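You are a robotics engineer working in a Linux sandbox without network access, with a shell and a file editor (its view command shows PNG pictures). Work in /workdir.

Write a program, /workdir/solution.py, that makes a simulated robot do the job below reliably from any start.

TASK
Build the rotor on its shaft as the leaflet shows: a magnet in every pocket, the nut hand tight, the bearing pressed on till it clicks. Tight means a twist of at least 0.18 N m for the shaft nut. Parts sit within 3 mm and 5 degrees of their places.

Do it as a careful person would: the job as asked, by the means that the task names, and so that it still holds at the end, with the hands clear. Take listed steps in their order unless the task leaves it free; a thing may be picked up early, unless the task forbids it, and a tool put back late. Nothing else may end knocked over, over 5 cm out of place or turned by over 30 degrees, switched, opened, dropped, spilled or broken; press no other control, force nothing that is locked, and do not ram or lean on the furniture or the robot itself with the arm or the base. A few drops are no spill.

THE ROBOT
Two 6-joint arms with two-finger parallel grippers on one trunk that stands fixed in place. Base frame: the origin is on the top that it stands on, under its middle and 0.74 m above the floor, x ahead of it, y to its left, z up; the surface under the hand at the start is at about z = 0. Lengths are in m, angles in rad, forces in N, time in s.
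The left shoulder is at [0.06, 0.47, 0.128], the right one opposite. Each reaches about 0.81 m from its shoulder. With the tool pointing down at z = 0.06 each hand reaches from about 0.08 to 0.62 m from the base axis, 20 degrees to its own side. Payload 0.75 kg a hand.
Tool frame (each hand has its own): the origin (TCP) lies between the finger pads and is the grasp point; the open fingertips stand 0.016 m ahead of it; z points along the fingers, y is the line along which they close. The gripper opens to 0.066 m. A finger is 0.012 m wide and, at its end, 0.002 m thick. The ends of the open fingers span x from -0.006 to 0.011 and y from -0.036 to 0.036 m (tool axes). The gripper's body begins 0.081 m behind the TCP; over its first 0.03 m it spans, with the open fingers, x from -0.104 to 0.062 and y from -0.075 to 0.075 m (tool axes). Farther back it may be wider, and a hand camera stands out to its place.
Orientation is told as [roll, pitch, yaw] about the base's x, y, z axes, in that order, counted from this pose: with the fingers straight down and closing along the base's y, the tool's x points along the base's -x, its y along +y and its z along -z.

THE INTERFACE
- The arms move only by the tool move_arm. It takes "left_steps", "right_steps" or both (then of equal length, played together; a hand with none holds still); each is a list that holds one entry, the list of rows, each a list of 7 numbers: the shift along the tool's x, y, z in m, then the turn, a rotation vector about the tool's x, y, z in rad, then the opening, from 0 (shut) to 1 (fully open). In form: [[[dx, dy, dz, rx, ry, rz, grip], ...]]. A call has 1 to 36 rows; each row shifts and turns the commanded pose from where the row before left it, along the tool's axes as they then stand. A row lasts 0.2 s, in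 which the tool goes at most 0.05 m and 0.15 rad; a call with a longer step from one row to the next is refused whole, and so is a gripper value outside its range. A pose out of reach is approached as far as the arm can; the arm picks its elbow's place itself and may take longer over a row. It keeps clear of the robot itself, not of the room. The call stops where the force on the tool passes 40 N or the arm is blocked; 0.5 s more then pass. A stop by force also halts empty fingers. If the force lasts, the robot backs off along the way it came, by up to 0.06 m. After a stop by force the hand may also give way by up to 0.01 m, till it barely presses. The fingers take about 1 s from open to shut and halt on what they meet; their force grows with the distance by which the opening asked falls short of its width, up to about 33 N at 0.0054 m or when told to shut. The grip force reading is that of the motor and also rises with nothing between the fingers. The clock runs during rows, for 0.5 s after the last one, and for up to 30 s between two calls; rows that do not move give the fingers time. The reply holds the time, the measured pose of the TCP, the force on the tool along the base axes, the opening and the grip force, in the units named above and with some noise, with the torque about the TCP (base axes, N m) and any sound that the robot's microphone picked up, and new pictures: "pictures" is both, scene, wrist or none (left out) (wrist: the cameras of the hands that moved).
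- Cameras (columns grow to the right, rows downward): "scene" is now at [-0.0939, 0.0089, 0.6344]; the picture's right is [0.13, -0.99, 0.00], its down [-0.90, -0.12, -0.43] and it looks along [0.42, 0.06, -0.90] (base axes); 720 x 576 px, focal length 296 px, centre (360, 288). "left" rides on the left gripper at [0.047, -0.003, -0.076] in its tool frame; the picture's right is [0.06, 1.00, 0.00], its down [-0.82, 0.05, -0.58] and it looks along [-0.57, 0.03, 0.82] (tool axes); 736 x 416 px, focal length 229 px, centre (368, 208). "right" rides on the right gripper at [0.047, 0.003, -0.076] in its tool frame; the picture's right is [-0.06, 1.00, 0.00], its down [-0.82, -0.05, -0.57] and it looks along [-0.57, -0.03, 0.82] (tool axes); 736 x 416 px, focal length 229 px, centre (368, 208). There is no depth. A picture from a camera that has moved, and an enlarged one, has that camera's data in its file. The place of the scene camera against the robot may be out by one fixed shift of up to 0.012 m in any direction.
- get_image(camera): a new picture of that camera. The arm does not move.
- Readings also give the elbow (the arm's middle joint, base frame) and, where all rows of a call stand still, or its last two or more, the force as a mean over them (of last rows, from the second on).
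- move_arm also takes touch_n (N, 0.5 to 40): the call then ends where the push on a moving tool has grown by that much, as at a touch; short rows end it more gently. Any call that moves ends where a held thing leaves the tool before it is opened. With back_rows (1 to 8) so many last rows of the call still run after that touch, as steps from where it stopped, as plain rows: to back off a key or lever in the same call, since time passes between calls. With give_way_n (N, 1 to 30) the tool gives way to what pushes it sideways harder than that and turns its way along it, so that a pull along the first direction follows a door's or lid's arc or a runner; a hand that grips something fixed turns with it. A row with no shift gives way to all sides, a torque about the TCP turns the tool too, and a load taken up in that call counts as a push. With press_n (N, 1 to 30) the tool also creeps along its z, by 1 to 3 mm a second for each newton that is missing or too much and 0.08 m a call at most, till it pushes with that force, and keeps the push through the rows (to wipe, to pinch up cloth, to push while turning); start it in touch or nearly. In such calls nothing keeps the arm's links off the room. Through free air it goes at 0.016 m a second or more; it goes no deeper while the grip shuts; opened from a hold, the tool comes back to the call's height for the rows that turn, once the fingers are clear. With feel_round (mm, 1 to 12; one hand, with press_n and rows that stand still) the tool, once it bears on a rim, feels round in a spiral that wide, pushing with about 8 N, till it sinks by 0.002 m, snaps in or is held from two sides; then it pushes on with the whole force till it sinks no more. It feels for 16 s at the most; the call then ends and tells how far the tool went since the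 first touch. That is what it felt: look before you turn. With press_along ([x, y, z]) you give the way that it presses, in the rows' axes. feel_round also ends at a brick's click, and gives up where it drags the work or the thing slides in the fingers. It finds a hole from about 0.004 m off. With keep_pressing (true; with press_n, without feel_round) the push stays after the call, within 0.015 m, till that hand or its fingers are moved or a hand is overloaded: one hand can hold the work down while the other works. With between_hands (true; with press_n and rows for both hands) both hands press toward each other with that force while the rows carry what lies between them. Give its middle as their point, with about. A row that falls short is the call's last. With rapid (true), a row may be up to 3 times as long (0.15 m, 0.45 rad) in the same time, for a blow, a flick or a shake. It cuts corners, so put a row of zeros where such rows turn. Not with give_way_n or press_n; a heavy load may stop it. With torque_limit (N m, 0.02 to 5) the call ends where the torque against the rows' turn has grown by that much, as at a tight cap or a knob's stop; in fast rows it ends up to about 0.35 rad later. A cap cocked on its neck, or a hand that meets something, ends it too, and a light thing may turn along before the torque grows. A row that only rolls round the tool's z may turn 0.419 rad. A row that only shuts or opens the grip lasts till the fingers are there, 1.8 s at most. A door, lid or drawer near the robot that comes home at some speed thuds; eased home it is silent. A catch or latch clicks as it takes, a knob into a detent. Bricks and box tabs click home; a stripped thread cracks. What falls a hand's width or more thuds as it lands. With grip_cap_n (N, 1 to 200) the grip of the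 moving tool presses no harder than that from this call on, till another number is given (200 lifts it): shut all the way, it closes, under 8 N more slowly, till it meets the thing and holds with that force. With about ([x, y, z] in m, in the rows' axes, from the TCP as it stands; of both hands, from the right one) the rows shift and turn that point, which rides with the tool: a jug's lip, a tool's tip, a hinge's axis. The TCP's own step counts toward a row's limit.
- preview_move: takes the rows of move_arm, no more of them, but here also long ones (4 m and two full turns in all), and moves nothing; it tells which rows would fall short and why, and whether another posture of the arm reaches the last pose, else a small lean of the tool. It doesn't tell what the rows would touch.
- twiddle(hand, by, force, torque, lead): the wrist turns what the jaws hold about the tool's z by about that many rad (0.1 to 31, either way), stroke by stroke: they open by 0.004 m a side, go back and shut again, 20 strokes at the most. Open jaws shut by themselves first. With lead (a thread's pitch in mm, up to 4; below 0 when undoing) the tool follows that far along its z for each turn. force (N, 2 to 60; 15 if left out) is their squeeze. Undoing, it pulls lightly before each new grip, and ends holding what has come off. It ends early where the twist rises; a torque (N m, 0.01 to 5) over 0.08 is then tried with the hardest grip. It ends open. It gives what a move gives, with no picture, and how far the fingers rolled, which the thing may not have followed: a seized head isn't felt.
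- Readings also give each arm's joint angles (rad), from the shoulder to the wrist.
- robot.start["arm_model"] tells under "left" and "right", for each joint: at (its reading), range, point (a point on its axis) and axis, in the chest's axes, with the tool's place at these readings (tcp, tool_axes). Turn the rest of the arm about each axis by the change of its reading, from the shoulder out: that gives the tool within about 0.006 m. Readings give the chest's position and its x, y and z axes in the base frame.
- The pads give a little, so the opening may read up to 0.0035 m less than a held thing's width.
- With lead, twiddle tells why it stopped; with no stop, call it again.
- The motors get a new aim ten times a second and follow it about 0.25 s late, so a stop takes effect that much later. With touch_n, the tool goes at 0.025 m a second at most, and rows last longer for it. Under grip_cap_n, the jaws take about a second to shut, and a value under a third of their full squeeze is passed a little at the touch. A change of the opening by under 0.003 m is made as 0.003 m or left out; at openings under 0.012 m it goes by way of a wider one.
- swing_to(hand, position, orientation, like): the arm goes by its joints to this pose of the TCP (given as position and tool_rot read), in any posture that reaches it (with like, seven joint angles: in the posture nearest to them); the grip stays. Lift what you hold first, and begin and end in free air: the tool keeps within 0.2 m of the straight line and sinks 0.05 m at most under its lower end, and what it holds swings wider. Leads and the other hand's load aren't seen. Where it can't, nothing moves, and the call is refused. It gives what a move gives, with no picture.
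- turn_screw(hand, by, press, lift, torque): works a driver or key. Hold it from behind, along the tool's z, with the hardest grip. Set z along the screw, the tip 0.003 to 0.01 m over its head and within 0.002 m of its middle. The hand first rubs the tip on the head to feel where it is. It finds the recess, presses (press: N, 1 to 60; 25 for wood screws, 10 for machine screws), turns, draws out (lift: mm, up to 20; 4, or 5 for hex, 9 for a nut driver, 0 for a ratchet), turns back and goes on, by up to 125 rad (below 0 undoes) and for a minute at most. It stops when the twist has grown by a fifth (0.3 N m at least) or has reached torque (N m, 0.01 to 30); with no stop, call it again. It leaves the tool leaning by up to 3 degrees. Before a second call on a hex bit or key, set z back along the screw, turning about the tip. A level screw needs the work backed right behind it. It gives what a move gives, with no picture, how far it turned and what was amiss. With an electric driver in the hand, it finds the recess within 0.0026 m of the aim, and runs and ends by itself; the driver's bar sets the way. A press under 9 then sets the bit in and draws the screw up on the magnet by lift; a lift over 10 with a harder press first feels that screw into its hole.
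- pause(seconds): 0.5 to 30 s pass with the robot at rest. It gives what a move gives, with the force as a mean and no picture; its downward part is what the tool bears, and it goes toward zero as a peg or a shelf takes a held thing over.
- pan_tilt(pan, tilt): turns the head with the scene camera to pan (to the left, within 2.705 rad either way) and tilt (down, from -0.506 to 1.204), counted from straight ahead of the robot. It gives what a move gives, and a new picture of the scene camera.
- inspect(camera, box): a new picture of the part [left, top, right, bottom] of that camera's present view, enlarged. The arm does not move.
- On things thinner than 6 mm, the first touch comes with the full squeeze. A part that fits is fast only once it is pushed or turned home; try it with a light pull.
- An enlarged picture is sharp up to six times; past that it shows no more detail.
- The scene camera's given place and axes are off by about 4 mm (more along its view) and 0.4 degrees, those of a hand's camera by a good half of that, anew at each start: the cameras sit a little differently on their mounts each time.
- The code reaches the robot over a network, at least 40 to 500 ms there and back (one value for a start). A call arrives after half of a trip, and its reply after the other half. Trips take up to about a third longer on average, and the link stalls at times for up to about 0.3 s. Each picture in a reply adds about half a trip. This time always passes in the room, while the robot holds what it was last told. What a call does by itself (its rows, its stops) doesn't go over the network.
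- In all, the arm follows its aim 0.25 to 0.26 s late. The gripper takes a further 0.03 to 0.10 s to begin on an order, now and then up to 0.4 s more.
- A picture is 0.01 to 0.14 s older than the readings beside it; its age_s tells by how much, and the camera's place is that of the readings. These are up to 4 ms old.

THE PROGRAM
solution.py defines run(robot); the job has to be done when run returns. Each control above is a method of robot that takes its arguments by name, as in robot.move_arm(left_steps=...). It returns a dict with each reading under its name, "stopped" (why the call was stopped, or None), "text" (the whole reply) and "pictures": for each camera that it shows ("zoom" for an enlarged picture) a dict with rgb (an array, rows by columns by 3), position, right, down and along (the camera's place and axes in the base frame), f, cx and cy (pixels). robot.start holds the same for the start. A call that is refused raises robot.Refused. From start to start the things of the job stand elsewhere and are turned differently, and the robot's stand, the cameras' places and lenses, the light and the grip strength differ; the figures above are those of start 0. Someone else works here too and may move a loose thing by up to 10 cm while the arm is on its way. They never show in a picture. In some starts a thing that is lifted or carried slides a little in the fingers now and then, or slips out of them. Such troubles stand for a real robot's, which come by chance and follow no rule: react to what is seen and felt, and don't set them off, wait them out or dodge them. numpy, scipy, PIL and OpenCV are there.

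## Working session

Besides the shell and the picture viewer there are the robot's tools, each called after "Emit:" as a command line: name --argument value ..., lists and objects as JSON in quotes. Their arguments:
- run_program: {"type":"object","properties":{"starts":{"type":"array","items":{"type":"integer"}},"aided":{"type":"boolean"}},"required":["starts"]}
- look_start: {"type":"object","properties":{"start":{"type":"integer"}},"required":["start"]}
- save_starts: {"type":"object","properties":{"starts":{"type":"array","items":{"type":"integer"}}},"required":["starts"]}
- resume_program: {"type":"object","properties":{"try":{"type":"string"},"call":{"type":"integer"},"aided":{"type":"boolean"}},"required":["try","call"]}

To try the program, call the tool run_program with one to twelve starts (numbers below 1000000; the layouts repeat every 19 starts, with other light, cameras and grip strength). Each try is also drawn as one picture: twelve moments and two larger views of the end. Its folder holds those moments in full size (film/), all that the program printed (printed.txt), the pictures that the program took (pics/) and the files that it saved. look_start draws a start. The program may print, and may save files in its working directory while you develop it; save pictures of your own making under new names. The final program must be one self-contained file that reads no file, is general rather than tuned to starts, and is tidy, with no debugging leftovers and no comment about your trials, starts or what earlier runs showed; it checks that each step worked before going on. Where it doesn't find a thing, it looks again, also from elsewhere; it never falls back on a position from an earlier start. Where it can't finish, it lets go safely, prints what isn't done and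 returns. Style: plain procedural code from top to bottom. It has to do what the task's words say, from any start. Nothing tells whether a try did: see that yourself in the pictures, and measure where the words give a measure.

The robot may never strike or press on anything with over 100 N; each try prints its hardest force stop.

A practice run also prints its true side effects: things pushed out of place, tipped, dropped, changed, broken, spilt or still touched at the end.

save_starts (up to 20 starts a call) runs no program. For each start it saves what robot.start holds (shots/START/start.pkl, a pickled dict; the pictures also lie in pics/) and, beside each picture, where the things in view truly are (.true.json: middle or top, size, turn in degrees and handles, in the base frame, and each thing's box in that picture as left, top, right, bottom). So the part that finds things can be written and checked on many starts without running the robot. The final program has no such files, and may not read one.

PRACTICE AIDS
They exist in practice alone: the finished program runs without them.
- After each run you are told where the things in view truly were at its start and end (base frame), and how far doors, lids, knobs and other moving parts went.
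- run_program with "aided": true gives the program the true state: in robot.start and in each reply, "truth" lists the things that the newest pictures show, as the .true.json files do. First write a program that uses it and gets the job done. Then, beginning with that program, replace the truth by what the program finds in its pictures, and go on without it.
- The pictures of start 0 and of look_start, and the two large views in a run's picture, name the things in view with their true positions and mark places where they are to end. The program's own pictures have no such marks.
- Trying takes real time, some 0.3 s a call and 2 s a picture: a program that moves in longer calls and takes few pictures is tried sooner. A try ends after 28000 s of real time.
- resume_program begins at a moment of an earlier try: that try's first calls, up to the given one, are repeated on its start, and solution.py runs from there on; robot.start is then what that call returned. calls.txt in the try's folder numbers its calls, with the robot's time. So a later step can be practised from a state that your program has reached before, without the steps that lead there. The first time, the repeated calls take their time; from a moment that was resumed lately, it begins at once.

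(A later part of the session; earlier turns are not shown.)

```bash
cd /workdir/dev; cat p3_vision.py p4_arm.py
```

```text
# ---------------------------------------------------------------- finding outlines in pictures


def camera_pose(picture):
    axes = np.c_[picture["right"], picture["down"], picture["along"]]
    return pose(picture["position"], Rotation.from_matrix(axes).as_matrix())


def make_view(picture, camera):
    """A picture with its camera's pose. Square roots of the colours even out dark and light."""
    image = cv2.GaussianBlur(np.sqrt(picture["rgb"].astype(np.float32) * 255), (0, 0), 0.8)
    return SimpleNamespace(image=image, camera=camera, f=picture["f"], hidden=np.zeros(image.shape[:2], np.uint8),
                           centre=np.array([picture["cx"], picture["cy"]]) - 0.5)


def to_pixels(view, points):
    """Pixels of points that are given in the camera's frame."""
    return points[..., :2] / np.maximum(points[..., 2:], 0.004) * view.f + view.centre


def project(view, points):
    return to_pixels(view, apply(inv(view.camera), points))


def sample(image, pixels):
    pixels = pixels.astype(np.float32)
    return cv2.remap(image, pixels[..., 0], pixels[..., 1], cv2.INTER_LINEAR, borderMode=cv2.BORDER_REPLICATE)


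def hide(view, points, margin=2):
    """Marks what a convex solid covers in the view."""
    hull = cv2.convexHull(np.round(project(view, points)).astype(np.int32))
    cv2.fillConvexPoly(view.hidden, hull, 1)
    cv2.polylines(view.hidden, [hull], True, 1, 2 * margin + 1)


def unshaded(view, T, edges, solids):
    """The samples that the part's own upright cylinders (radius, foot, top) leave in sight."""
    P = edges[:, :3] / MM
    ray = apply(inv(T), view.camera[:3, 3]) / MM - P
    keep = np.ones(len(P), bool)
    for radius, foot, top in solids:
        nearest = -np.sum(P[:, :2] * ray[:, :2], 1) / np.sum(ray[:, :2] ** 2, 1)
        along = np.clip(nearest, (foot - P[:, 2]) / ray[:, 2], (top - P[:, 2]) / ray[:, 2])
        keep &= (P[:, 2] > foot + 0.3) | (norm(P[:, :2] + along[:, None] * ray[:, :2]) > radius)
    return edges[keep]


def facing_samples(view, T, edges):
    """Of the samples that face the camera: point in the camera's frame, pixel, outward normal, colour."""
    E = placed(inv(view.camera) @ T, edges)
    E = E[(np.sum(E[:, 6:9] * unit(E[:, :3]), 1) < -0.04) & (E[:, 2] > 0.02)]
    pixels = to_pixels(view, E[:, :3])
    tangent = unit(to_pixels(view, E[:, :3] + 1e-4 * E[:, 3:6]) - pixels)
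    return E[:, :3], pixels, np.c_[-tangent[:, 1], tangent[:, 0]], E[:, 9:]


def in_sight(view, pixels):
    size = np.array(view.hidden.shape[::-1])
    u, v = np.clip(np.round(pixels), 0, size - 1).astype(int).T
    return np.all((pixels > 3) & (pixels < size - 4), 1) & (view.hidden[v, u] == 0)


def nearest_edges(view, pixels, normals, colours, reach, spread):
    """How far along each normal the likeliest edge lies (px), and its contrast (0 for none)."""
    steps = np.arange(-np.ceil(reach) - 1, np.ceil(reach) + 1.1, 0.5)
    across = pixels[:, None] + steps[:, None] * normals[:, None]
    tangents = np.c_[normals[:, 1], -normals[:, 0]][:, None]
    profile = np.mean([sample(view.image, across + k * spread * tangents) for k in (-1, -0.5, 0, 0.5, 1)], 0)
    slope = profile[:, 2:] - profile[:, :-2]
    slope = np.where(colours.any(1)[:, None], np.einsum("nkc,nc->nk", slope, colours), norm(slope))
    before, here, after, steps = slope[:, :-2], slope[:, 1:-1], slope[:, 2:], steps[2:-2]
    peak = (here >= before) & (here > after) & (here > 2)
    merit = peak * np.sqrt(np.abs(here)) * np.exp(-(steps / reach) ** 2)
    best = np.arange(len(pixels)), merit.argmax(1)
    bend = np.minimum(before[best] - 2 * here[best] + after[best], -1e-6)
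    offset = steps[best[1]] + np.clip(0.25 * (before[best] - after[best]) / bend, -0.5, 0.5)
    return offset, here[best] * peak[best]


def measure(view, T, edges, reach):
    """For the samples in sight: offset to the picture's edge (m), its contrast, how the offset
    changes with a nudge of the pose, and the size of a pixel there."""
    points, pixels, normals, colours = facing_samples(view, T, edges)
    seen = in_sight(view, pixels)
    if seen.sum() < 3:
        return np.zeros(0), np.zeros(0), np.zeros((0, 6)), MM
    points, pixels, normals, colours = points[seen], pixels[seen], normals[seen], colours[seen]
    pixel = np.median(points[:, 2]) / view.f
    offset, contrast = nearest_edges(view, pixels, normals, colours, max(reach / pixel, 1.8), np.clip(0.5 * MM / pixel, 1, 4))
    way = np.c_[normals, -np.sum(normals * points[:, :2], 1) / points[:, 2]] * (view.f * pixel / points[:, 2:])
    way = way @ view.camera[:3, :3].T
    return offset * pixel, contrast, np.c_[way, np.cross(apply(view.camera, points) - T[:3, 3], way)], pixel


def support(view, T, edges):
    """The share of the samples in sight that lie on an edge of the picture, and their number."""
    offset, contrast, _, pixel = measure(view, T, edges, 0.7 * MM)
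    good = (contrast > 2.8) & (np.abs(offset) < max(0.35 * MM, pixel))
    return (good.mean() if len(good) else 0.0), len(good)


def closeness(view, T, edges):
    """Like the support, but finer: 1 where all samples lie exactly on clear edges."""
    offset, contrast, _, _ = measure(view, T, edges, 0.5 * MM)
    return np.sum(np.minimum(contrast / 8, 1) * np.exp(-(offset / (0.3 * MM)) ** 2)) / max(len(offset), 1)


def certainty(view, T, edges):
    """Like the closeness, but high only if the edges on every side are there, and most of them in sight."""
    _, pixels, normals, _ = facing_samples(view, T, edges)
    offset, contrast, _, _ = measure(view, T, edges, 0.5 * MM)
    if len(offset) < 10:
        return 0.0
    seen = in_sight(view, pixels)
    outward = (normals * np.sign(np.sum(normals * (pixels - pixels.mean(0)), 1))[:, None])[seen]
    alike = np.exp(12 * (outward @ outward.T - 1))
    good = alike @ (np.minimum(contrast / 8, 1) * np.exp(-(offset / (0.35 * MM)) ** 2)) / alike.sum(1)
    return np.exp(np.average(np.log(good + 0.02), weights=1 / alike.sum(1))) * min(1, 1.5 * seen.mean())


def fit(views, T, edges, doubt, reaches=(2.5, 1.6, 1.0, 0.6, 0.5)):
    """Refines a part's pose in one view or a list of them. doubt: how far it may be off, for
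    the shift along (mm) and the turn about (degrees) the base's axes. reaches: in mm."""
    expected, firmness = T, np.diag(1 / (np.array(doubt) * np.repeat([MM, DEG], 3)) ** 2)
    for reach in reaches:
        measures = [measure(view, T, edges, reach * MM) for view in np.atleast_1d(views)]
        offset, contrast, J = (np.concatenate([entry[k] for entry in measures]) for k in range(3))
        scatter = max(0.25 * reach * MM, 0.6 * max(entry[3] for entry in measures))
        away, change = difference(T, expected), np.zeros(6)
        for _ in range(6):
            weight = np.minimum(contrast / 8, 1) / (scatter ** 2 + (offset - J @ change) ** 2) / 3
            change = np.linalg.solve(J.T @ (weight[:, None] * J) + firmness, J.T @ (weight * offset) - firmness @ away)
        T = nudged(T, change)
    return T


def edge_maps(view, scale, colours):
    """For each colour and each of 16 directions, how clearly such an edge runs through each pixel."""
    image = cv2.resize(view.image, None, fx=scale, fy=scale, interpolation=cv2.INTER_AREA)
    gx, gy = (cv2.Sobel(image, cv2.CV_32F, *order) / 8 for order in ((1, 0), (0, 1)))
    hidden = cv2.resize(view.hidden, image.shape[1::-1], interpolation=cv2.INTER_NEAREST) > 0
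    maps = np.zeros((len(colours), 16) + image.shape[:2], np.float32)
    for k in range(16):
        c, s = float(np.cos(k * np.pi / 8)), float(np.sin(k * np.pi / 8))
        across, along = c * gx + s * gy, c * gy - s * gx
        for i, colour in enumerate(colours.astype(np.float32)):
            slope = across @ colour - np.abs(along @ colour) if colour.any() else norm(across) - norm(along)
            clarity = np.where(hidden, 0, np.maximum(slope, 0) / (np.abs(slope) + 4)).astype(np.float32)
            maps[i, k] = cv2.blur(cv2.dilate(clarity, np.ones((3, 3))), (3, 3))
    maps[:, :, hidden] = 0.2
    maps[..., [0, -1], :] = maps[..., [0, -1]] = 0.1
    return maps


def best_places(view, poses, edges, shifts, pixel, count=1, apart=0.02):
    """Tries each pose with each shift, at a coarseness of pixel (m).
    Gives the best results that lie apart from each other."""
    camera = inv(view.camera)
    places = np.array([T[:3, 3] for T in poses])
    scale = min(1.0, max(np.median(apply(camera, places)[:, 2]), 0.08) / view.f / pixel)
    colours = np.unique(edges[:, 9:], axis=0)
    maps = edge_maps(view, scale, colours)
    height, width = maps.shape[2:]
    steps = (shifts @ camera[:3, :3].T).astype(np.float32)
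    merits = np.zeros((len(poses), len(shifts)), np.float32)
    for merit, T in zip(merits, poses):
        points, _, normals, wanted = facing_samples(view, T, edges)
        kinds = norm(wanted[:, None] - colours).argmin(1)
        ways = np.round(np.arctan2(normals[:, 1], normals[:, 0]) * 8 / np.pi).astype(int) % 16
        for point, kind, way in zip(points.astype(np.float32), kinds, ways):
            u, v = ((to_pixels(view, point + steps) + 0.5) * scale).T
            merit += maps[kind, way, np.clip(v, 0, height - 1).astype(int), np.clip(u, 0, width - 1).astype(int)]
        merit /= max(len(points), 1)
    found = []
    while len(found) < count and merits.max() > 0:
        i, k = np.unravel_index(merits.argmax(), merits.shape)
        found.append(shifted(poses[i], shifts[k]))
        merits[norm((places[:, None] + shifts - found[-1][:3, 3])[..., :2]) < apart] = 0
    return found


def turned(T, angles):
    """The pose turned about its own z by each of the angles (degrees)."""
    return [T @ pose(axes=rz(a * DEG)) for a in angles]


def thinned(edges, count):
    return edges[::max(1, len(edges) // count)]


def locate(view, part, centres, half, pixel, count=3):
    """Looks for a part that lies level within half of any of the centres.
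    Gives (support, pose) for its likeliest places, best first."""
    turns = np.linspace(0, part.period, int(part.period * DEG * part.radius / (2.5 * pixel)) + 1, endpoint=False)
    poses = [T for centre in centres for T in turned(pose(centre), turns)]
    found = []
    for T in best_places(view, poses, thinned(part.outline, 110), grid(half, pixel), pixel, count, 1.2 * part.radius):
        edges = unshaded(view, T, part.outline, STAND_SOLIDS if part is A_STAND else [])
        T = fit(view, T, edges, (5, 5, 2, 0.3, 0.3, 10), np.maximum(np.array([2, 1.5, 1, 0.6, 0.4]) * pixel / MM, 0.5))
        share, seen = support(view, T, edges)
        found.append((share * min(1, 2 * seen / max(1, len(facing_samples(view, T, edges)[0]))), T))
    return sorted(found, key=lambda entry: -entry[0])


# ---------------------------------------------------------------- the arms
# The motors' readings are off by an angle at each joint. "Read" poses are in the robot's terms,
# all others are true ones. Each joint trails its command, by a lag that is learnt for either way.

FRICTION = np.array([3, 10, 5, 3, 4, 4]) * 1e-3
LOADED = np.array([8, 45, 45, 30, 20, 15]) * 1e-3  # the most that a load adds to the lag
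FINEST = np.array([0.8, 3, 1.2, 1.5, 1.5, 4]) * 1e-3  # a joint isn't asked to turn by less
STIFFNESS = np.array([150, 200, 170, 60, 80, 7])  # N m for each rad of lag


def read_pose(reply, name):
    axes = Rotation.from_euler("xyz", reply[name + "_tool_rot"]).as_matrix() @ FINGERS_DOWN
    return pose(reply[name + "_position"], axes)


def make_arm(robot, name):
    model, chest = robot.start["arm_model"][name], np.array(robot.start["chest position"])
    used = [k for k, axis in enumerate(model["axis"]) if any(axis)]
    axes, points, at, limits = (np.array(model[key], float)[used] for key in ("axis", "point", "at", "range"))
    if axes[5] @ model["tool_axes"][2] < 0:  # the last joint is to count about the tool's z
        axes[5], at[5] = -axes[5], -at[5]
    home = pose(model["tcp"] + chest, Rotation.from_matrix(np.transpose(model["tool_axes"])).as_matrix())
    arm = SimpleNamespace(robot=robot, name=name, axes=unit(axes), points=points + chest, at=at, limits=limits, home=home,
                          offsets=np.zeros(6), shift=np.zeros(3), lag=np.array([-FRICTION, FRICTION]),
                          aim=read_pose(robot.start, name), opening=FULL_GAP, barred=[])
    arm.lens = robot.start["pictures"][name]
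    arm.mount = inv(arm.aim) @ camera_pose(arm.lens)
    take_readings(arm, robot.start)
    return arm


def forward(arm, joints):
    """The tool's pose at these joint angles, and how it is nudged by a turn of each joint."""
    T, axes, points = np.eye(4), [], []
    for axis, point, R in zip(arm.axes, arm.points, rot(arm.axes * (joints - arm.at)[:, None])):
        axes.append(T[:3, :3] @ axis)
        points.append(apply(T, point))
        T = T @ pose(point - R @ point, R)
    T = T @ arm.home
    return T, np.c_[np.cross(axes, T[:3, 3] - np.array(points)), axes].T


def bearing(arm, T):
    x, y, _ = apply(T, (0, 0, -WRIST)) - arm.points[1]
    return np.arctan2(y, x)


def roll(arm, T):
    """About the last joint's angle for this pose."""
    turn = heading(T @ inv(arm.home)) - bearing(arm, T) + bearing(arm, arm.home)
    return wrap(arm.at[5] - turn)


def inverse(arm, T):
    """The joint angles that bring the tool to this pose, or as near as they can."""
    joints = np.r_[arm.at[:5], roll(arm, T)]
    joints[0] += arm.axes[0, 2] * (bearing(arm, T) - bearing(arm, arm.home))
    for _ in range(20):
        here, J = forward(arm, joints)
        step = np.linalg.solve(J.T @ J + 1e-6 * np.eye(6), J.T @ difference(T, here))
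        joints += step * min(1, 0.4 / max(np.abs(step).max(), 1e-9))
        if np.abs(step).max() < 1e-5:
            break
    return wrap(joints)


def joints_for(arm, T):
    """What the joints read when the tool truly is at this pose."""
    return wrap(inverse(arm, shifted(T, -arm.shift)) - arm.offsets)


def true_pose(arm, joints):
    return shifted(forward(arm, joints + arm.offsets)[0], arm.shift)


def take_readings(arm, reply):
    arm.reply = reply
    arm.read = read_pose(reply, arm.name)
    arm.joints = inverse(arm, arm.read)
    arm.tool = true_pose(arm, arm.joints)
    arm.gap = reply[arm.name + "_finger_gap"]


def command(arm, aims, rest=2, **options):
    """Takes the commanded pose through the given read poses, a row for each, and then rests.
    Rows are rounded as the robot takes them, so that the commanded pose stays known."""
    steps = []
    for aim in aims:
        whole = inv(arm.aim) @ aim
        for left in range(int(max(norm(whole[:3, 3]) / 0.049, norm(rotvec(whole)) / 0.147)) + 1, 0, -1):
            whole = inv(arm.aim) @ aim
            steps.append(np.r_[np.round(whole[:3, 3] / left, 4), np.round(rotvec(whole) / left, 3)])
            arm.aim = arm.aim @ pose(steps[-1][:3], rot(steps[-1][3:]))
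    rows = [[*map(float, step), float(np.clip(arm.opening / FULL_GAP, 0, 1))] for step in steps + [np.zeros(6)] * rest]
    for k in range(0, len(rows), 36):
        reply = arm.robot.move_arm(**{arm.name + "_steps": [rows[k:k + 36]]}, **options)
        take_readings(arm, reply)
        if reply["stopped"]:
            arm.aim = arm.read
            if "left the tool" in reply["text"]:
                raise Slipped
            return False
        if "as far as the arm can" in reply["text"]:
            arm.aim = forward(arm, arm.joints + arm.lag.mean(0))[0]
            return False
    return True


def line(arm, A, B, stride):
    """Poses on the straight way from A to B. The tool turns the way that its last joint allows."""
    turn = wrap(bearing(arm, B) - bearing(arm, A)) - joints_for(arm, B)[5] + joints_for(arm, A)[5]
    tilt = rotvec(rz(-turn) @ B[:3, :3] @ A[:3, :3].T)
    shift = B[:3, 3] - A[:3, 3]
    count = int(max(norm(shift) / stride, (abs(turn) + norm(tilt)) / 0.125)) + 1
    return [pose(A[:3, 3] + s * shift, rz(s * turn) @ rot(s * tilt) @ A[:3, :3]) for s in np.arange(1, count + 1) / count]


def hand_pose(position, yaw):
    """The tool with its fingers straight down. At yaw 0 its camera is on the side of -x."""
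    return pose(position, rz(yaw) @ FINGERS_DOWN)


def drive(arm, path, rest=2, learn=True, **options):
    """Takes the joints through a path of readings, with each command ahead by the joint's lag."""
    aims, reached, sense = [], arm.joints, np.zeros(6)
    for joints in path:
        going = np.abs(joints - reached) > FINEST
        sense, reached = np.where(going, np.sign(joints - reached), sense), np.where(going, joints, reached)
        aims.append(forward(arm, joints + arm.lag.mean(0) + sense * np.diff(arm.lag, axis=0)[0] / 2)[0])
    done = command(arm, aims, rest, **options)
    if done and learn:
        short = np.clip(path[-1] - arm.joints, -0.03, 0.03)
        arm.lag += short * np.where(np.array([[-1], [1]]) == sense, 0.8, 0.3 * np.abs(sense))
        half = np.clip(np.diff(arm.lag, axis=0)[0] / 2, 0.3 * FRICTION, 2.5 * FRICTION)
        arm.lag = np.clip(arm.lag.mean(0), -LOADED, LOADED) + [-half, half]
    return done


def move(arm, T, stride=0.035, **options):
    return drive(arm, [joints_for(arm, P) for P in line(arm, arm.tool, T, stride)], **options)


def settle(arm, T, slack, tries=8):
    """Brings the tool to within slack of the pose: sideways (mm), in height (mm), in turn (degrees)."""
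    weights = 1 / (np.repeat(slack, (2, 1, 3)) * np.repeat([MM, DEG], 3))
    for _ in range(tries):
        miss = difference(T, arm.tool) * weights
        if max(norm(miss[:2]), abs(miss[2]), norm(miss[3:])) < 1:
            return True
        J = forward(arm, arm.joints + arm.offsets)[1] * weights[:, None]
        step = np.linalg.solve(J.T @ J + np.diag((0.025 / FINEST) ** 2), J.T @ miss)
        for _ in range(2):
            free = np.abs(step) > FINEST
            step = np.linalg.solve((J * free).T @ (J * free) + np.diag((0.025 / FINEST) ** 2), (J * free).T @ miss)
        drive(arm, [arm.joints + step])
    return False


def upward_force(arm):
    return arm.reply.get(arm.name + "_mean force", arm.reply[arm.name + "_wrist_force"])[2]


def glide(arm, T, slack):
    """On to the pose along its z in short steps, each of which corrects the one before.
    Tells whether the way was free."""
    rise = (arm.tool[:3, 3] - T[:3, 3]) @ -T[:3, 2]
    for left in np.linspace(rise, 0, max(1, round(rise / 0.0045)) + 1)[1:]:
        step, lag = shifted(T, -left * T[:3, 2]), arm.lag.copy()
        done = move(arm, step)
        state(arm, 'glide', step)  #D
        short = (step[:3, 3] - arm.tool[:3, 3]) @ T[:3, 2]
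        if short > 0.002 and upward_force(arm) > 12 or short > 0.005 and (upward_force(arm) > 7 or not done):
            arm.lag = lag
            return False
    if slack:
        settle(arm, T, (slack, 1.5, 0.8), 4)
    return True


def touch_down(arm, T, way, beyond):
    """Nears the pose along the way in short steps, till the tool bears on something or is that far beyond.
    Tells whether it bears."""
    move(arm, shifted(T, -0.012 * way), 0.005)
    settle(arm, shifted(T, -0.012 * way), (1.2, 2, 1), 4)
    free = min(upward_force(arm), 1)
    for depth in np.arange(-0.009, beyond, 0.003):
        step = shifted(T, depth * way)
        move(arm, step, 0.003, learn=False, rest=3)
        state(arm, 'touch', step)  #D
        if upward_force(arm) - free > (4 if depth > -0.004 else 8):
            return True
    return False


def push(arm, T, force):
    """Stays at the pose and bears down with that force."""
    joints = joints_for(arm, T)
    return drive(arm, [joints - force * forward(arm, joints + arm.offsets)[1][2] / STIFFNESS], rest=3, learn=False)


def relax(arm):
    drive(arm, [arm.joints], learn=False)


def spare_reach(arm, T):
    return STRETCH - norm(apply(T, (0, 0, -WRIST)) - arm.shift - arm.points[1])


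def within_reach(arm, T):
    """The pose, drawn toward the shoulder if need be."""
    while spare_reach(arm, T) < 0.005:
        T = shifted(T, rz(bearing(arm, T)) @ (-0.003, 0, 0))
    return T


def at_height(T, z):
    return shifted(T, (z - T[2, 3]) * UP)


def tilt(T):
    """How far the fingers are from pointing straight down."""
    return np.pi - lean(T)


def swing(arm, T):
    """To the pose by an even turn of all joints."""
    goal = joints_for(arm, T)
    count = int(np.abs(goal - arm.joints).max() / 0.07) + 2
    return drive(arm, list(np.linspace(arm.joints, goal, count)[1:]), rest=1)


def travel(arm, T):
    """Up, across and down to the pose. After a stop it tries again from higher up."""
    tilted = max(tilt(arm.tool), tilt(T)) > 12 * DEG
    for height in CRUISE + 0.035 * tilted + np.array([0, 0.025, 0.05]):
        start, end = (within_reach(arm, at_height(P, max(height, P[2, 3]))) for P in (arm.tool, T))
        if arm.tool[2, 3] < height - 0.01 and not move(arm, start, 0.02, rest=0, learn=False) and arm.reply["stopped"]:
            continue
        if not (swing(arm, end) if tilted else move(arm, end, rest=1)) and arm.reply["stopped"]:
            continue
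        if norm(end[:3, 3] - T[:3, 3]) < 0.001 or move(arm, T, 0.02) or not arm.reply["stopped"]:
            return
    raise Trouble("something is in the %s hand's way" % arm.name)


def park(arm):
    place = hand_pose((0.27, np.sign(arm.points[1, 1]) * 0.44, 0.22), 0)
    if norm(arm.tool[:3, 3] - place[:3, 3]) > 0.04:
        travel(arm, place)


def set_opening(arm, gap):
    arm.opening = gap
    command(arm, [], rest=3)
```

```bash
cd /workdir/dev; cat p5_look.py p6_plan.py p7_handle.py
```

```text
# ---------------------------------------------------------------- looking at the table


def scene_view(robot):
    """The table as one enlarged picture, put together from tiles."""
    whole = robot.get_image(camera="scene")["pictures"]["scene"]
    camera, size = camera_pose(whole), np.array(whole["rgb"].shape[1::-1])
    tile, pixels = size // 3, project(make_view(whole, camera), CELLS[:, None] + grid(CELL / 2, CELL / 2)).reshape(-1, 2)
    low, high = (np.clip(end, 0, size).astype(int) for end in (pixels.min(0) - 10, pixels.max(0)))
    rgb = cv2.resize(whole["rgb"], None, fx=3, fy=3, interpolation=cv2.INTER_CUBIC)
    for u in range(low[0], high[0], tile[0]):
        for v in range(low[1], high[1], tile[1]):
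            corner = np.minimum((u, v), size - tile)
            zoom = robot.inspect(camera="scene", box=[*map(int, corner), *map(int, corner + tile)])["pictures"]["zoom"]
            rgb[3 * corner[1]:3 * (corner + tile)[1], 3 * corner[0]:3 * (corner + tile)[0]] = cv2.resize(zoom["rgb"], tuple(3 * tile))
    return make_view(dict(rgb=rgb, f=3 * whole["f"], cx=3 * whole["cx"], cy=3 * whole["cy"]), camera)


def hide_sheets(view):
    """Hides the leaflet, whose drawings look like the parts, and other paper.
    Gives, for each sheet, the points of the table that it covers."""
    points = grid(0.7, 0.004) + (0.3, 0, 0)
    side = int(np.sqrt(len(points)))
    colours = sample(view.image, project(view, points).reshape(side, side, 2))
    against_table = colours / np.median(colours.reshape(-1, 3)[norm(points - (0.15, 0, 0)) < 0.25], 0)
    warmth = against_table[..., 0] / against_table[..., 2]
    white = (against_table[..., 0] > 1.12) & (warmth > 1.1) & (warmth < 1.3) | (colours.min(-1) > 240)
    white &= ((points[:, 0] > 0) & (points[:, 0] < 0.75) & (np.abs(points[:, 1]) < 0.6)).reshape(side, side)
    count, labels, stats, _ = cv2.connectedComponentsWithStats(white.astype(np.uint8))
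    sheets = [points[labels.ravel() == k] for k in range(1, count) if stats[k, cv2.CC_STAT_AREA] > 500]
    for sheet in sheets:
        hide(view, sheet)
    return sheets


def coloured_like(view, part, T):
    """Discs and tray are yellow on top, the steel things are not."""
    corners = apply(T, part.solid)
    top = corners[np.argsort(corners[:, 2])[len(corners) // 2:]]
    points = top.mean(0) + (top - top.mean(0)) * np.linspace(0.3, 0.8, 6)[:, None, None]
    red, _, blue = sample(view.image, project(view, points)).T
    return (np.median(red / blue) > 1.22) == (part is A_DISC or part is A_TRAY) or part is A_BEARING


def find_in_scene(view, part, count=1, rest=0.0):
    """The places of so many parts of a kind that lie at the height rest, or of fewer if they aren't all seen."""
    pixel = np.clip(part.radius / 14, 1.8 * MM, 4 * MM)
    found = locate(view, part, CELLS + rest * UP, CELL / 2, pixel, count + 5)
    found = [T for share, T in found if share > 0.55 and coloured_like(view, part, T)][:count]
    for T in found:
        hide(view, apply(T, part.solid))
    return found


def hand_view(arm, centre=None, radius=None):
    """The hand camera's picture, or the enlarged part of it that shows a ball round the centre."""
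    camera, lens = arm.tool @ arm.mount, arm.lens
    if centre is None:
        picture = arm.robot.get_image(camera=arm.name)["pictures"][arm.name]
    else:
        size = np.array(lens["rgb"].shape[1::-1])
        point = apply(inv(camera), centre)
        middle = point[:2] / point[2] * lens["f"] + (lens["cx"], lens["cy"])
        half = size / size[1] * np.clip(1.2 * radius * lens["f"] / point[2], size[1] / 12, size[1] / 2.1)
        middle = np.clip(middle, half, size - half)
        picture = arm.robot.inspect(camera=arm.name, box=[*map(int, middle - half), *map(int, middle + half)])["pictures"]["zoom"]
    view = make_view(picture, camera)
    for solid in finger_solids(arm.gap):
        hide(view, apply(arm.tool, solid))
    return view


# ---------------------------------------------------------------- calibration


def measure_mount(arm):
    """Finds where the hand's camera truly sits, from its view of the fingers."""
    view = make_view(arm.robot.get_image(camera=arm.name)["pictures"][arm.name], arm.mount)
    edges = finger_edges(arm.gap)
    T = best_places(view, [pose()], edges, grid(0.009, 0.001, np.arange(-6, 7) * 0.002), 0.0008)[0]
    T = fit(view, T, edges, (5, 5, 5, 0.1, 0.1, 0.2), (2, 1.5, 1, 0.6, 0.5, 0.4))
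    if support(view, T, edges)[0] < 0.8:
        return False
    arm.mount = inv(T) @ arm.mount
    return True


def sight_stand(view, stand, doubt):
    """The stand's pose as this view has it, if it is within doubt (m) of where it is expected."""
    edges = unshaded(view, stand, STAND_BASE, STAND_SOLIDS)
    shifts = grid(doubt, 0.002, np.linspace(-0.7, 0.7, 9) * doubt)
    T = best_places(view, turned(stand, range(-12, 13, 3)), thinned(edges, 90), shifts, 0.002)[0]
    T = fit(view, T, edges, (10, 10, 10, 5, 5, 5), (5, 4, 3, 2, 1.5, 1))
    results = []
    for tilt in grid(9 * DEG, 3 * DEG):
        guess = nudged(T, np.r_[0, 0, 0, tilt])
        edges = unshaded(view, guess, STAND, STAND_SOLIDS)
        guess = fit(view, guess, edges, (10, 10, 10, 5, 5, 5), (4, 2.5, 1.5, 1, 0.6))
        results.append((*support(view, guess, edges), guess))
    share, seen, T = max(results, key=lambda entry: entry[0])
    return T if share > 0.72 and seen > 80 else None


def solve_offsets(arm, stand, sights):
    """Sets the joints' offsets so that all sights (joints, the stand in the tool's frame) agree."""
    def misses(x):
        arm.offsets, arm.shift = x[:6], x[6:]
        middle = pose((0, 0, 0.06))
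        rows = [difference(true_pose(arm, joints) @ seen @ middle, stand @ middle) for joints, seen in sights]
        return np.r_[np.ravel(np.array(rows) / np.repeat([0.4 * MM, 0.2 * DEG], 3)), x[:6] / (3 * DEG), x[6:] / (8 * MM, 8 * MM, 2 * MM)]

    misses(least_squares(misses, np.r_[arm.offsets, arm.shift], x_scale=0.01, loss="soft_l1").x)
    arm.tool = true_pose(arm, arm.joints)


def calibrate(arm, stand):
    """Looks at the stand from several sides to learn how the arm's readings are off. Gives the views."""
    towards_arm = arm.points[1, :2] - stand[:2, 3]
    beyond_reach = max(0, norm(towards_arm) - 0.55)
    sights, views, mounted = [], [], measure_mount(arm)
    for distance, height, side in [(0.06, 0.2, 0), (0.1, 0.17, 40), (0.11, 0.16, -20), (0.17, 0.11, 10), (0.09, 0.19, 20), (0.14, 0.14, -10)]:
        azimuth = np.arctan2(towards_arm[1], towards_arm[0]) - np.sign(towards_arm[1]) * side * DEG
        move(arm, hand_pose(stand[:3, 3] + rz(azimuth) @ (distance + beyond_reach, 0, height), azimuth + np.pi), rest=3)
        mounted = mounted or measure_mount(arm)
        view = hand_view(arm, stand[:3, 3] + 0.05 * UP, 0.08 if sights else 0.13)
        T = sight_stand(view, stand, 0.016 if sights else 0.05)
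        if mounted and T is not None:
            sights.append((arm.joints, inv(arm.tool) @ T))
            view.camera = stand @ inv(T) @ view.camera
            views.append(view)
            solve_offsets(arm, stand, sights)
        if len(sights) == 4:
            break
    if len(sights) < 2:
        raise Trouble("the %s hand's camera does not find the shaft's stand" % arm.name)
    return views


def face_key(stand, views):
    """The stand's pose, turned so that its x points to the key: the dark stripe on the shaft."""
    heights = np.linspace(55, 80, 12)
    shades = []
    for T in turned(stand, (0, 90, 180, 270)):
        seen = []
        for view in views:
            stripe, middle = (project(view, apply(T, cuboid([r], [0], heights))) for r in (8.6, 0))
            if unit(view.camera[:2, 3] - T[:2, 3]) @ T[:2, 0] > 0.15 and in_sight(view, stripe).all():
                seen.append(np.median(sample(view.image, stripe[None])) / np.percentile(sample(view.image, np.array([stripe, middle])), 90))
        shades.append(np.mean(seen) if seen else 0.8)
    return turned(stand, [90 * np.argmin(shades)])[0]


# ---------------------------------------------------------------- choosing hand and grasp


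def filled(xs, ys, zs):
    return cuboid(*(np.linspace(low, high, int((high - low) / 10) + 2) for low, high in (xs, ys)), zs)


CROSSBAR = filled((-35, 35), (-75, 75), (-75, -112))
BODY = np.vstack([CROSSBAR, filled((30, 65), (-12, 12), (-72, -100)), filled((-110, -30), (-24, 24), (-100, -150)),
                  cuboid((-35, 0, 35), (-35, 0, 35), (-150, -195, -240))])
POLE = np.vstack([cylinder(62, 0, 0), cylinder(62, 500, 500) - (0.175, 0, 0)])
ENOUGH = 0.003  # the least room that a pose has to leave


def on_rotor(job, P):
    return norm(P[:2, 3] - job.stand[:2, 3]) < 0.045 and P[2, 3] > COLLAR - 0.005


def fixed_solids(job):
    solids = [POLE, apply(job.stand, A_STAND.solid), apply(job.tray, A_TRAY.solid)]
    solids += [apply(job.stand, cylinder(4.5, 0, 15.2) + (x, y, 0)) for x, y in product((-0.043, 0.043), repeat=2)]
    solids += [apply(job.tray, cylinder(4.5, 0, 8) + (0, y, 0)) for y in (-0.081, 0.081)]
    solids += [np.vstack([cylinder(16, 0, 14), cylinder(6, 0, 21)]) + peg for peg in job.pegs]
    solids += [cylinder(72, 0, 200) + arm.points[0] * (1, 1, 0) for arm in job.arms]
    return solids + [np.vstack([sheet, sheet + (0.07, 0, 0.27)]) for sheet in job.sheets]


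def loose_solids(job, but=None):
    return [apply(P, part.solid) for part in LOOSE for P in job.lying[part.name] if P is not but]


def obstacles(job, but=None):
    """The planes that bound each solid on the table, but for the part at that pose, and the rotor if it is there."""
    sizes = [(8.3, 0, 98), (6.3, 0, 123)]
    if but is None or not on_rotor(job, but):
        sizes += [(28, 0, 88), (16, 0, 111)]
    solids = fixed_solids(job) + loose_solids(job, but) + [apply(job.stand, cylinder(*size)) for size in sizes]
    return [ConvexHull(points).equations for points in solids]


def clearance(solids, points):
    return min((points @ planes[:, :3].T + planes[:, 3]).max(1).min() for planes in solids)


def room(arm, T, gap, solids):
    """How far the tool at this pose is from the nearest limit: a solid, the arm's reach, a joint's end,
    a pose that the arm has failed to reach."""
    corners = np.array(finger_solids(gap)).reshape(2, -1, 4, 3)
    fingers = apply(T, np.linspace(corners[:, :-1], corners[:, 1:], 4).reshape(-1, 3)) + 0.003 * UP
    body = apply(T, BODY)
    spare_turn = arm.limits[5, 1] - abs(roll(arm, T) - arm.offsets[5])
    if tilt(T) > 12 * DEG:
        joints = joints_for(arm, T)
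        spare_turn = min(*(joints - arm.limits[:, 0]), *(arm.limits[:, 1] - joints), joints[4] - 0.3, 1.9 - abs(joints[3]))
    from_base = norm(((body if tilt(T) > 12 * DEG else apply(T, CROSSBAR)) - arm.shift - arm.points[0])[:, :2]).min() - 0.097
    from_barred = [norm(difference(T, B) * np.repeat((1, 0.05), 3)) - 0.04 for B in arm.barred]
    return min(clearance(solids, body), body[:, 2].min(), from_base, 3 * clearance(solids, fingers), spare_reach(arm, T),
               0.1 * (spare_turn - 4 * DEG), *from_barred)


def merit(room_left):
    """More room is better, but beyond 25 mm hardly so."""
    return np.minimum(room_left, 0.025 + 0.05 * (room_left - 0.025))


def open_for(part):
    return min(part.width + 0.012, FULL_GAP)


def grasp_pose(part, P, turn):
    """The tool's pose to hold the part that is at P, turned so far about the part's axis."""
    return P @ pose(axes=rz(turn)) @ hand_pose((part.pad, 0, part.tips + TIPS), 0)


def grasp_turns(part):
    return np.arange(0, 360, part.period if part is A_NUT or part is A_MAGNET else 10) * DEG


def rooms(job, arm, part, P, rise):
    """The room at P and on the way up from there, for each of the part's grasps."""
    solids = obstacles(job, P)
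    tools = [grasp_pose(part, P, turn) for turn in grasp_turns(part)]
    return np.array([min(room(arm, T, open_for(part), solids), spare_reach(arm, shifted(T, rise * UP))) for T in tools])


def best_turn(job, arm, part, P, seat):
    """The grasp with the most room for taking the part and for mounting it, or else for taking it.
    Gives its turn, the room for taking and the room for both."""
    to_take = rooms(job, arm, part, P, 0.025)
    to_mount = rooms(job, arm, part, seat, 0.04 if part is A_MAGNET else SHAFT_TIP + 0.006 - seat[2, 3])
    both = np.minimum(to_take, to_mount if part.name in KEYWAYS else to_mount.max())
    swings = np.abs([roll(arm, grasp_pose(part, P, turn)) - arm.joints[5] for turn in grasp_turns(part)])
    best = np.argmax(merit(both if both.max() > ENOUGH else to_take) - 0.0005 * swings)
    return grasp_turns(part)[best], to_take[best], both[best]


def choose(job, part, seat):
    """The hand and the part of this kind that suit each other best, and whether that hand can mount it at once."""
    options = []
    for arm, P in product(job.arms, job.lying[part.name]):
        _, to_take, both = best_turn(job, arm, part, P, seat)
        ease = min(0.12, *(spare_reach(arm, grasp_pose(part, Q, 0)) for Q in (P, seat)))
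        options.append((both > ENOUGH, merit(both if both > ENOUGH else to_take) + 0.03 * ease, arm, P))
    at_once, _, arm, P = max(options, key=lambda option: option[:2])
    return arm, P, at_once


def free_spots(job, near):
    """Bare places on the table. Those come first that are near, open, and in reach of both hands."""
    solids = obstacles(job)
    spots = np.array([spot for spot in grid(0.36, 0.024) + (0.2, 0, 0) if 0 < spot[0] < 0.42])
    gaps = np.array([clearance(solids, spot[None] + 0.002 * UP) for spot in spots])
    patches = sample(job.view.image, project(job.view, spots[:, None] + grid(0.032, 0.004)))
    bare = (gaps > 0.04) & (np.ptp(patches, axis=1).max(1) < 0.3 * patches.mean((1, 2)))
    reach = np.array([min(spare_reach(arm, hand_pose(spot + 0.07 * UP, 0)) for arm in job.arms) for spot in spots])
    costs = norm(spots - near * (1, 1, 0)) - 3 * np.minimum(reach, 0.025) - 3 * np.minimum(gaps, 0.07)
    return spots[bare][np.argsort(costs[bare])]


def plan_put(job, arm, part, held, axes, gap, suits):
    """The tool's pose to put the held part down at a free spot, with these axes but for a turn about
    the vertical: where the part's pose suits, or else where there is room."""
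    solids, middle, fallback = obstacles(job), part.height / 2 * UP, []
    for spot in free_spots(job, arm.tool[:3, 3])[:100]:
        options = []
        for angle in np.arange(0, 360, 30) * DEG:
            P = pose(spot - rz(angle) @ axes @ middle, rz(angle) @ axes)
            T = shifted(P, -apply(P, part.solid)[:, 2].min() * UP) @ inv(held)
            options.append((merit(room(arm, T, gap, solids)) - 0.001 * abs(roll(arm, T)), T))
        for worth, T in sorted(options, key=lambda option: -option[0])[:4]:
            if worth > 2 * ENOUGH:
                if suits(T @ held):
                    return T
                fallback.append(T)
    if not fallback:
        raise Trouble("there is no room to put the %s down" % part.name)
    return fallback[0]


def fetch_options(job, arm, part, P, spare, aside):
    """Grips on a part however it lies, with the opening so much wider than it, and so far (a share of
    its length) off its middle. Best are those after which a turn about the closing line sets it up."""
    solids, corners, middle = obstacles(job, P), apply(P, part.solid), apply(P, part.height / 2 * UP)
    lines = [P[:3, :3] @ rz(a * DEG)[:, 1] for a in range(0, 360, 90 if part is A_MAGNET else 30 if part is A_NUT else 10)]
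    for y, pitch in product(lines + [P[:3, 2], -P[:3, 2]], np.array([0, 40, -47]) * DEG):
        slope, y = abs(y[2]), unit(y * (1, 1, 0))
        if slope > 0.6:
            continue
        x, gap = np.cross(UP, y), min(np.ptp(corners @ y) + spare, FULL_GAP)
        turns = np.arctan2(P[:3, 2] @ x, P[2, 2]) + np.pi * np.arange(-1, 2)
        turns = [turn for turn in turns if -53 * DEG < pitch + turn < 46 * DEG and abs(P[:3, 2] @ y) < 0.6]
        axes = rot(pitch * y) @ np.c_[x, y, -UP]
        T = pose(middle + aside * np.ptp(corners @ x) * x, axes) @ pose((-0.0035, 0, 0.006 - TIPS))
        lowest = min(apply(T, finger)[:, 2].min() for finger in finger_solids(gap))
        T = shifted(T, -axes[:, 2] * max(0, corners[:, 2].min() - lowest) / np.cos(pitch))
        worth = merit(min(room(arm, shifted(T, -back * axes[:, 2]), gap, solids) for back in (0, 0.03)))
        sets_up = bool(turns) and worth > (2 * ENOUGH if pitch != 0 else 0)
        turn = rot(turns[0] * y) if sets_up and abs(turns[0]) > 10 * DEG else np.eye(3)
        yield SimpleNamespace(worth=worth + 0.03 * sets_up - 0.03 * slope - 0.005 * abs(pitch), arm=arm, tool=T, gap=gap, turn=turn, sets_up=sets_up)


def plan_fetch(job, part, P):
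    """The best grip on a part however it lies. Narrow ones are tried only where it is cramped."""
    options = []
    for spare, aside in [(0.012, 0), (0.007, 0), (0.007, 0.3), (0.007, -0.3)][:4 if part is A_MAGNET else 2]:
        options += [option for arm in job.arms for option in fetch_options(job, arm, part, P, spare, aside)]
        best = max(options, key=lambda option: option.worth)
        if best.worth > ENOUGH:
            break
    return best


# ---------------------------------------------------------------- taking and putting down


def see_keyway(view, part, T):
    """The part's pose, turned so that its x points to its keyway."""
    options, scores = turned(T, np.arange(0, 360, part.period or 3)), []
    for P in options:
        offset, contrast, _, _ = measure(view, P, KEYWAYS[part.name], 0.8 * MM)
        scores.append(np.sum(np.sqrt(contrast) * np.exp(-(offset / (0.5 * MM)) ** 2)))
    log('keyway', np.sort(scores)[::-1][:8] / len(part.detail))  #D
    return fit(view, options[np.argmax(scores)], np.vstack([part.outline, part.detail]), (1, 1, 1, 0.3, 0.3, 5), (0.8, 0.6, 0.5, 0.4))


def see_lying(arm, part, P, half):
    """The pose of the part that lies upright, if the hand's camera finds it within half of P."""
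    view = hand_view(arm, P[:3, 3] + part.height / 2 * UP, max(part.radius, part.height / 2) + half)
    share, T = locate(view, part, [P[:3, 3]], half, max(0.001, part.radius / 25))[0]
    log('lying', part.name, '%.2f' % share, xyh(T), truth_of(part, T))  #D
    if share < 0.6:
        return None
    if part.name in KEYWAYS:
        return see_keyway(view, part, T)
    return min(turned(T, np.arange(0, 360, part.period or 10)), key=lambda Q: abs(wrap(heading(Q) - heading(P))))


def holds(arm, part):
    return abs(arm.gap + 0.0008 - part.width) < 0.003


def see_held(arm, part, held, just_taken=False):
    """The part's pose in the tool's frame. Just taken, it is at the height at which it lay; later it may have slid."""
    if not holds(arm, part):
        raise Slipped
    view = hand_view(arm, apply(arm.tool @ held, (0, 0, part.height / 2)), max(part.radius, part.height / 2) + 0.01)
    view.camera, view.hidden[:] = arm.mount, 0
    edges = part.outline if just_taken else np.vstack([part.outline, part.detail])
    if just_taken:
        doubt, changes = (2, 0.5, 0.5, 0.4, 0.4, 3), [(x, 0) for x in (0, 0.7, -0.7, 1.5, -1.5)]
    else:
        doubt, changes = (0.4, 0.5, 1.5, 0.5, 0.5, 1.5), [(0, z) for z in np.arange(-3, max(10, (part.height - part.tips) / MM), 1.5)]
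    results = []
    for x, z in changes:
        T = fit(view, shifted(held, (x * MM, 0, z * MM)), edges, doubt, (1, 0.6, 0.5, 0.4))
        results.append((closeness(view, T, edges) - 0.02 * abs(x) - 0.01 * min(abs(z), 8), T))
    share, T = max(results, key=lambda entry: entry[0])
    log('held', part.name, '%.2f %.2f' % (share, support(view, T, edges)[0]), (difference(T, held) / U).round(1), 'in hand', T[:3, 3] / MM, 'at', xyh(arm.tool @ T), truth_of(part, arm.tool @ T))  #D
    return T if share > 0.3 else held


def use(job, arm):
    job.last = arm
    for other in job.arms:
        if other is not arm:
            park(other)


def forget(job, part, P):
    job.lying[part.name] = [Q for Q in job.lying[part.name] if Q is not P]


def let_go(arm, gap):
    """Opens to the gap and takes the hand up."""
    relax(arm)
    set_opening(arm, gap)
    move(arm, within_reach(arm, at_height(arm.tool, max(0.15, arm.tool[2, 3]))), 0.01)


def go_over(job, arm, part, P, seat):
    """Takes the open hand over the part. Tells whether the arm gets there."""
    grasp = grasp_pose(part, P, best_turn(job, arm, part, P, seat)[0])
    over = at_height(grasp, max(0.075, P[2, 3] + part.height + 0.035))
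    arm.opening = open_for(part)
    travel(arm, over)
    if "as far as the arm can" in arm.reply["text"] and norm(arm.tool[:3, 3] - over[:3, 3]) > 0.008:
        arm.barred.append(grasp)
        return False
    return True


def take(job, arm, part, P, seat):
    """Picks up the upright part under the hand, that was seen at P. Gives its pose in the tool's frame, or None."""
    hover = arm.tool[2, 3]
    forget(job, part, P)
    P = see_lying(arm, part, P, 0.008 if part is A_MAGNET else 0.02)
    if P is None:
        return None
    turn = best_turn(job, arm, part, P, seat)[0]
    above = shifted(grasp_pose(part, P, turn), (part.height - part.tips + 0.005) * UP)
    if abs(roll(arm, above) - arm.joints[5]) > 25 * DEG:
        travel(arm, at_height(above, hover))
    else:
        move(arm, at_height(above, hover), rest=0, learn=False)
    move(arm, above, 0.01)
    settle(arm, above, (1, 2, 1), 4)
    P = see_lying(arm, part, P, 0.005)
    if P is None:
        return None
    grasp = grasp_pose(part, P, turn)
    if not glide(arm, grasp, 0.8):
        return None
    state(arm, 'settled', grasp)  #D
    set_opening(arm, 0)
    state(arm, 'shut', grasp)  #D
    if not holds(arm, part):
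        return None
    held = inv(arm.tool) @ P
    held[1, 3] = 0
    held = see_held(arm, part, held, just_taken=True)
    move(arm, shifted(grasp, 0.025 * UP), 0.006, rest=1)
    return held


def put_down(arm, part, held, T, gap):
    """Lowers the tool to the pose and on till the part bears on the table, and lets go. Gives the part's pose."""
    travel(arm, shifted(T, 0.03 * UP))
    touch_down(arm, T, -UP, 0.012)
    if arm.gap < 0.002:
        raise Slipped
    P = arm.tool @ held
    let_go(arm, gap)
    return shifted(P, -apply(P, part.solid)[:, 2].min() * UP)


def levelled(part, P):
    """The pose in which the part stands exactly upright where it is at P."""
    middle = apply(P, part.height / 2 * UP)
    return pose(middle - part.height / 2 * UP, rz(np.arctan2(P[1, 0], P[0, 0])))


def relay(job, arm, part, held):
    """Puts the upright part down where either hand can take it."""
    def suits(P):
        return min(rooms(job, other, part, P, 0.025).max() for other in job.arms) > 2 * ENOUGH

    T = plan_put(job, arm, part, held, np.eye(3), open_for(part), suits)
    job.lying[part.name].append(levelled(part, put_down(arm, part, held, T, open_for(part))))
```

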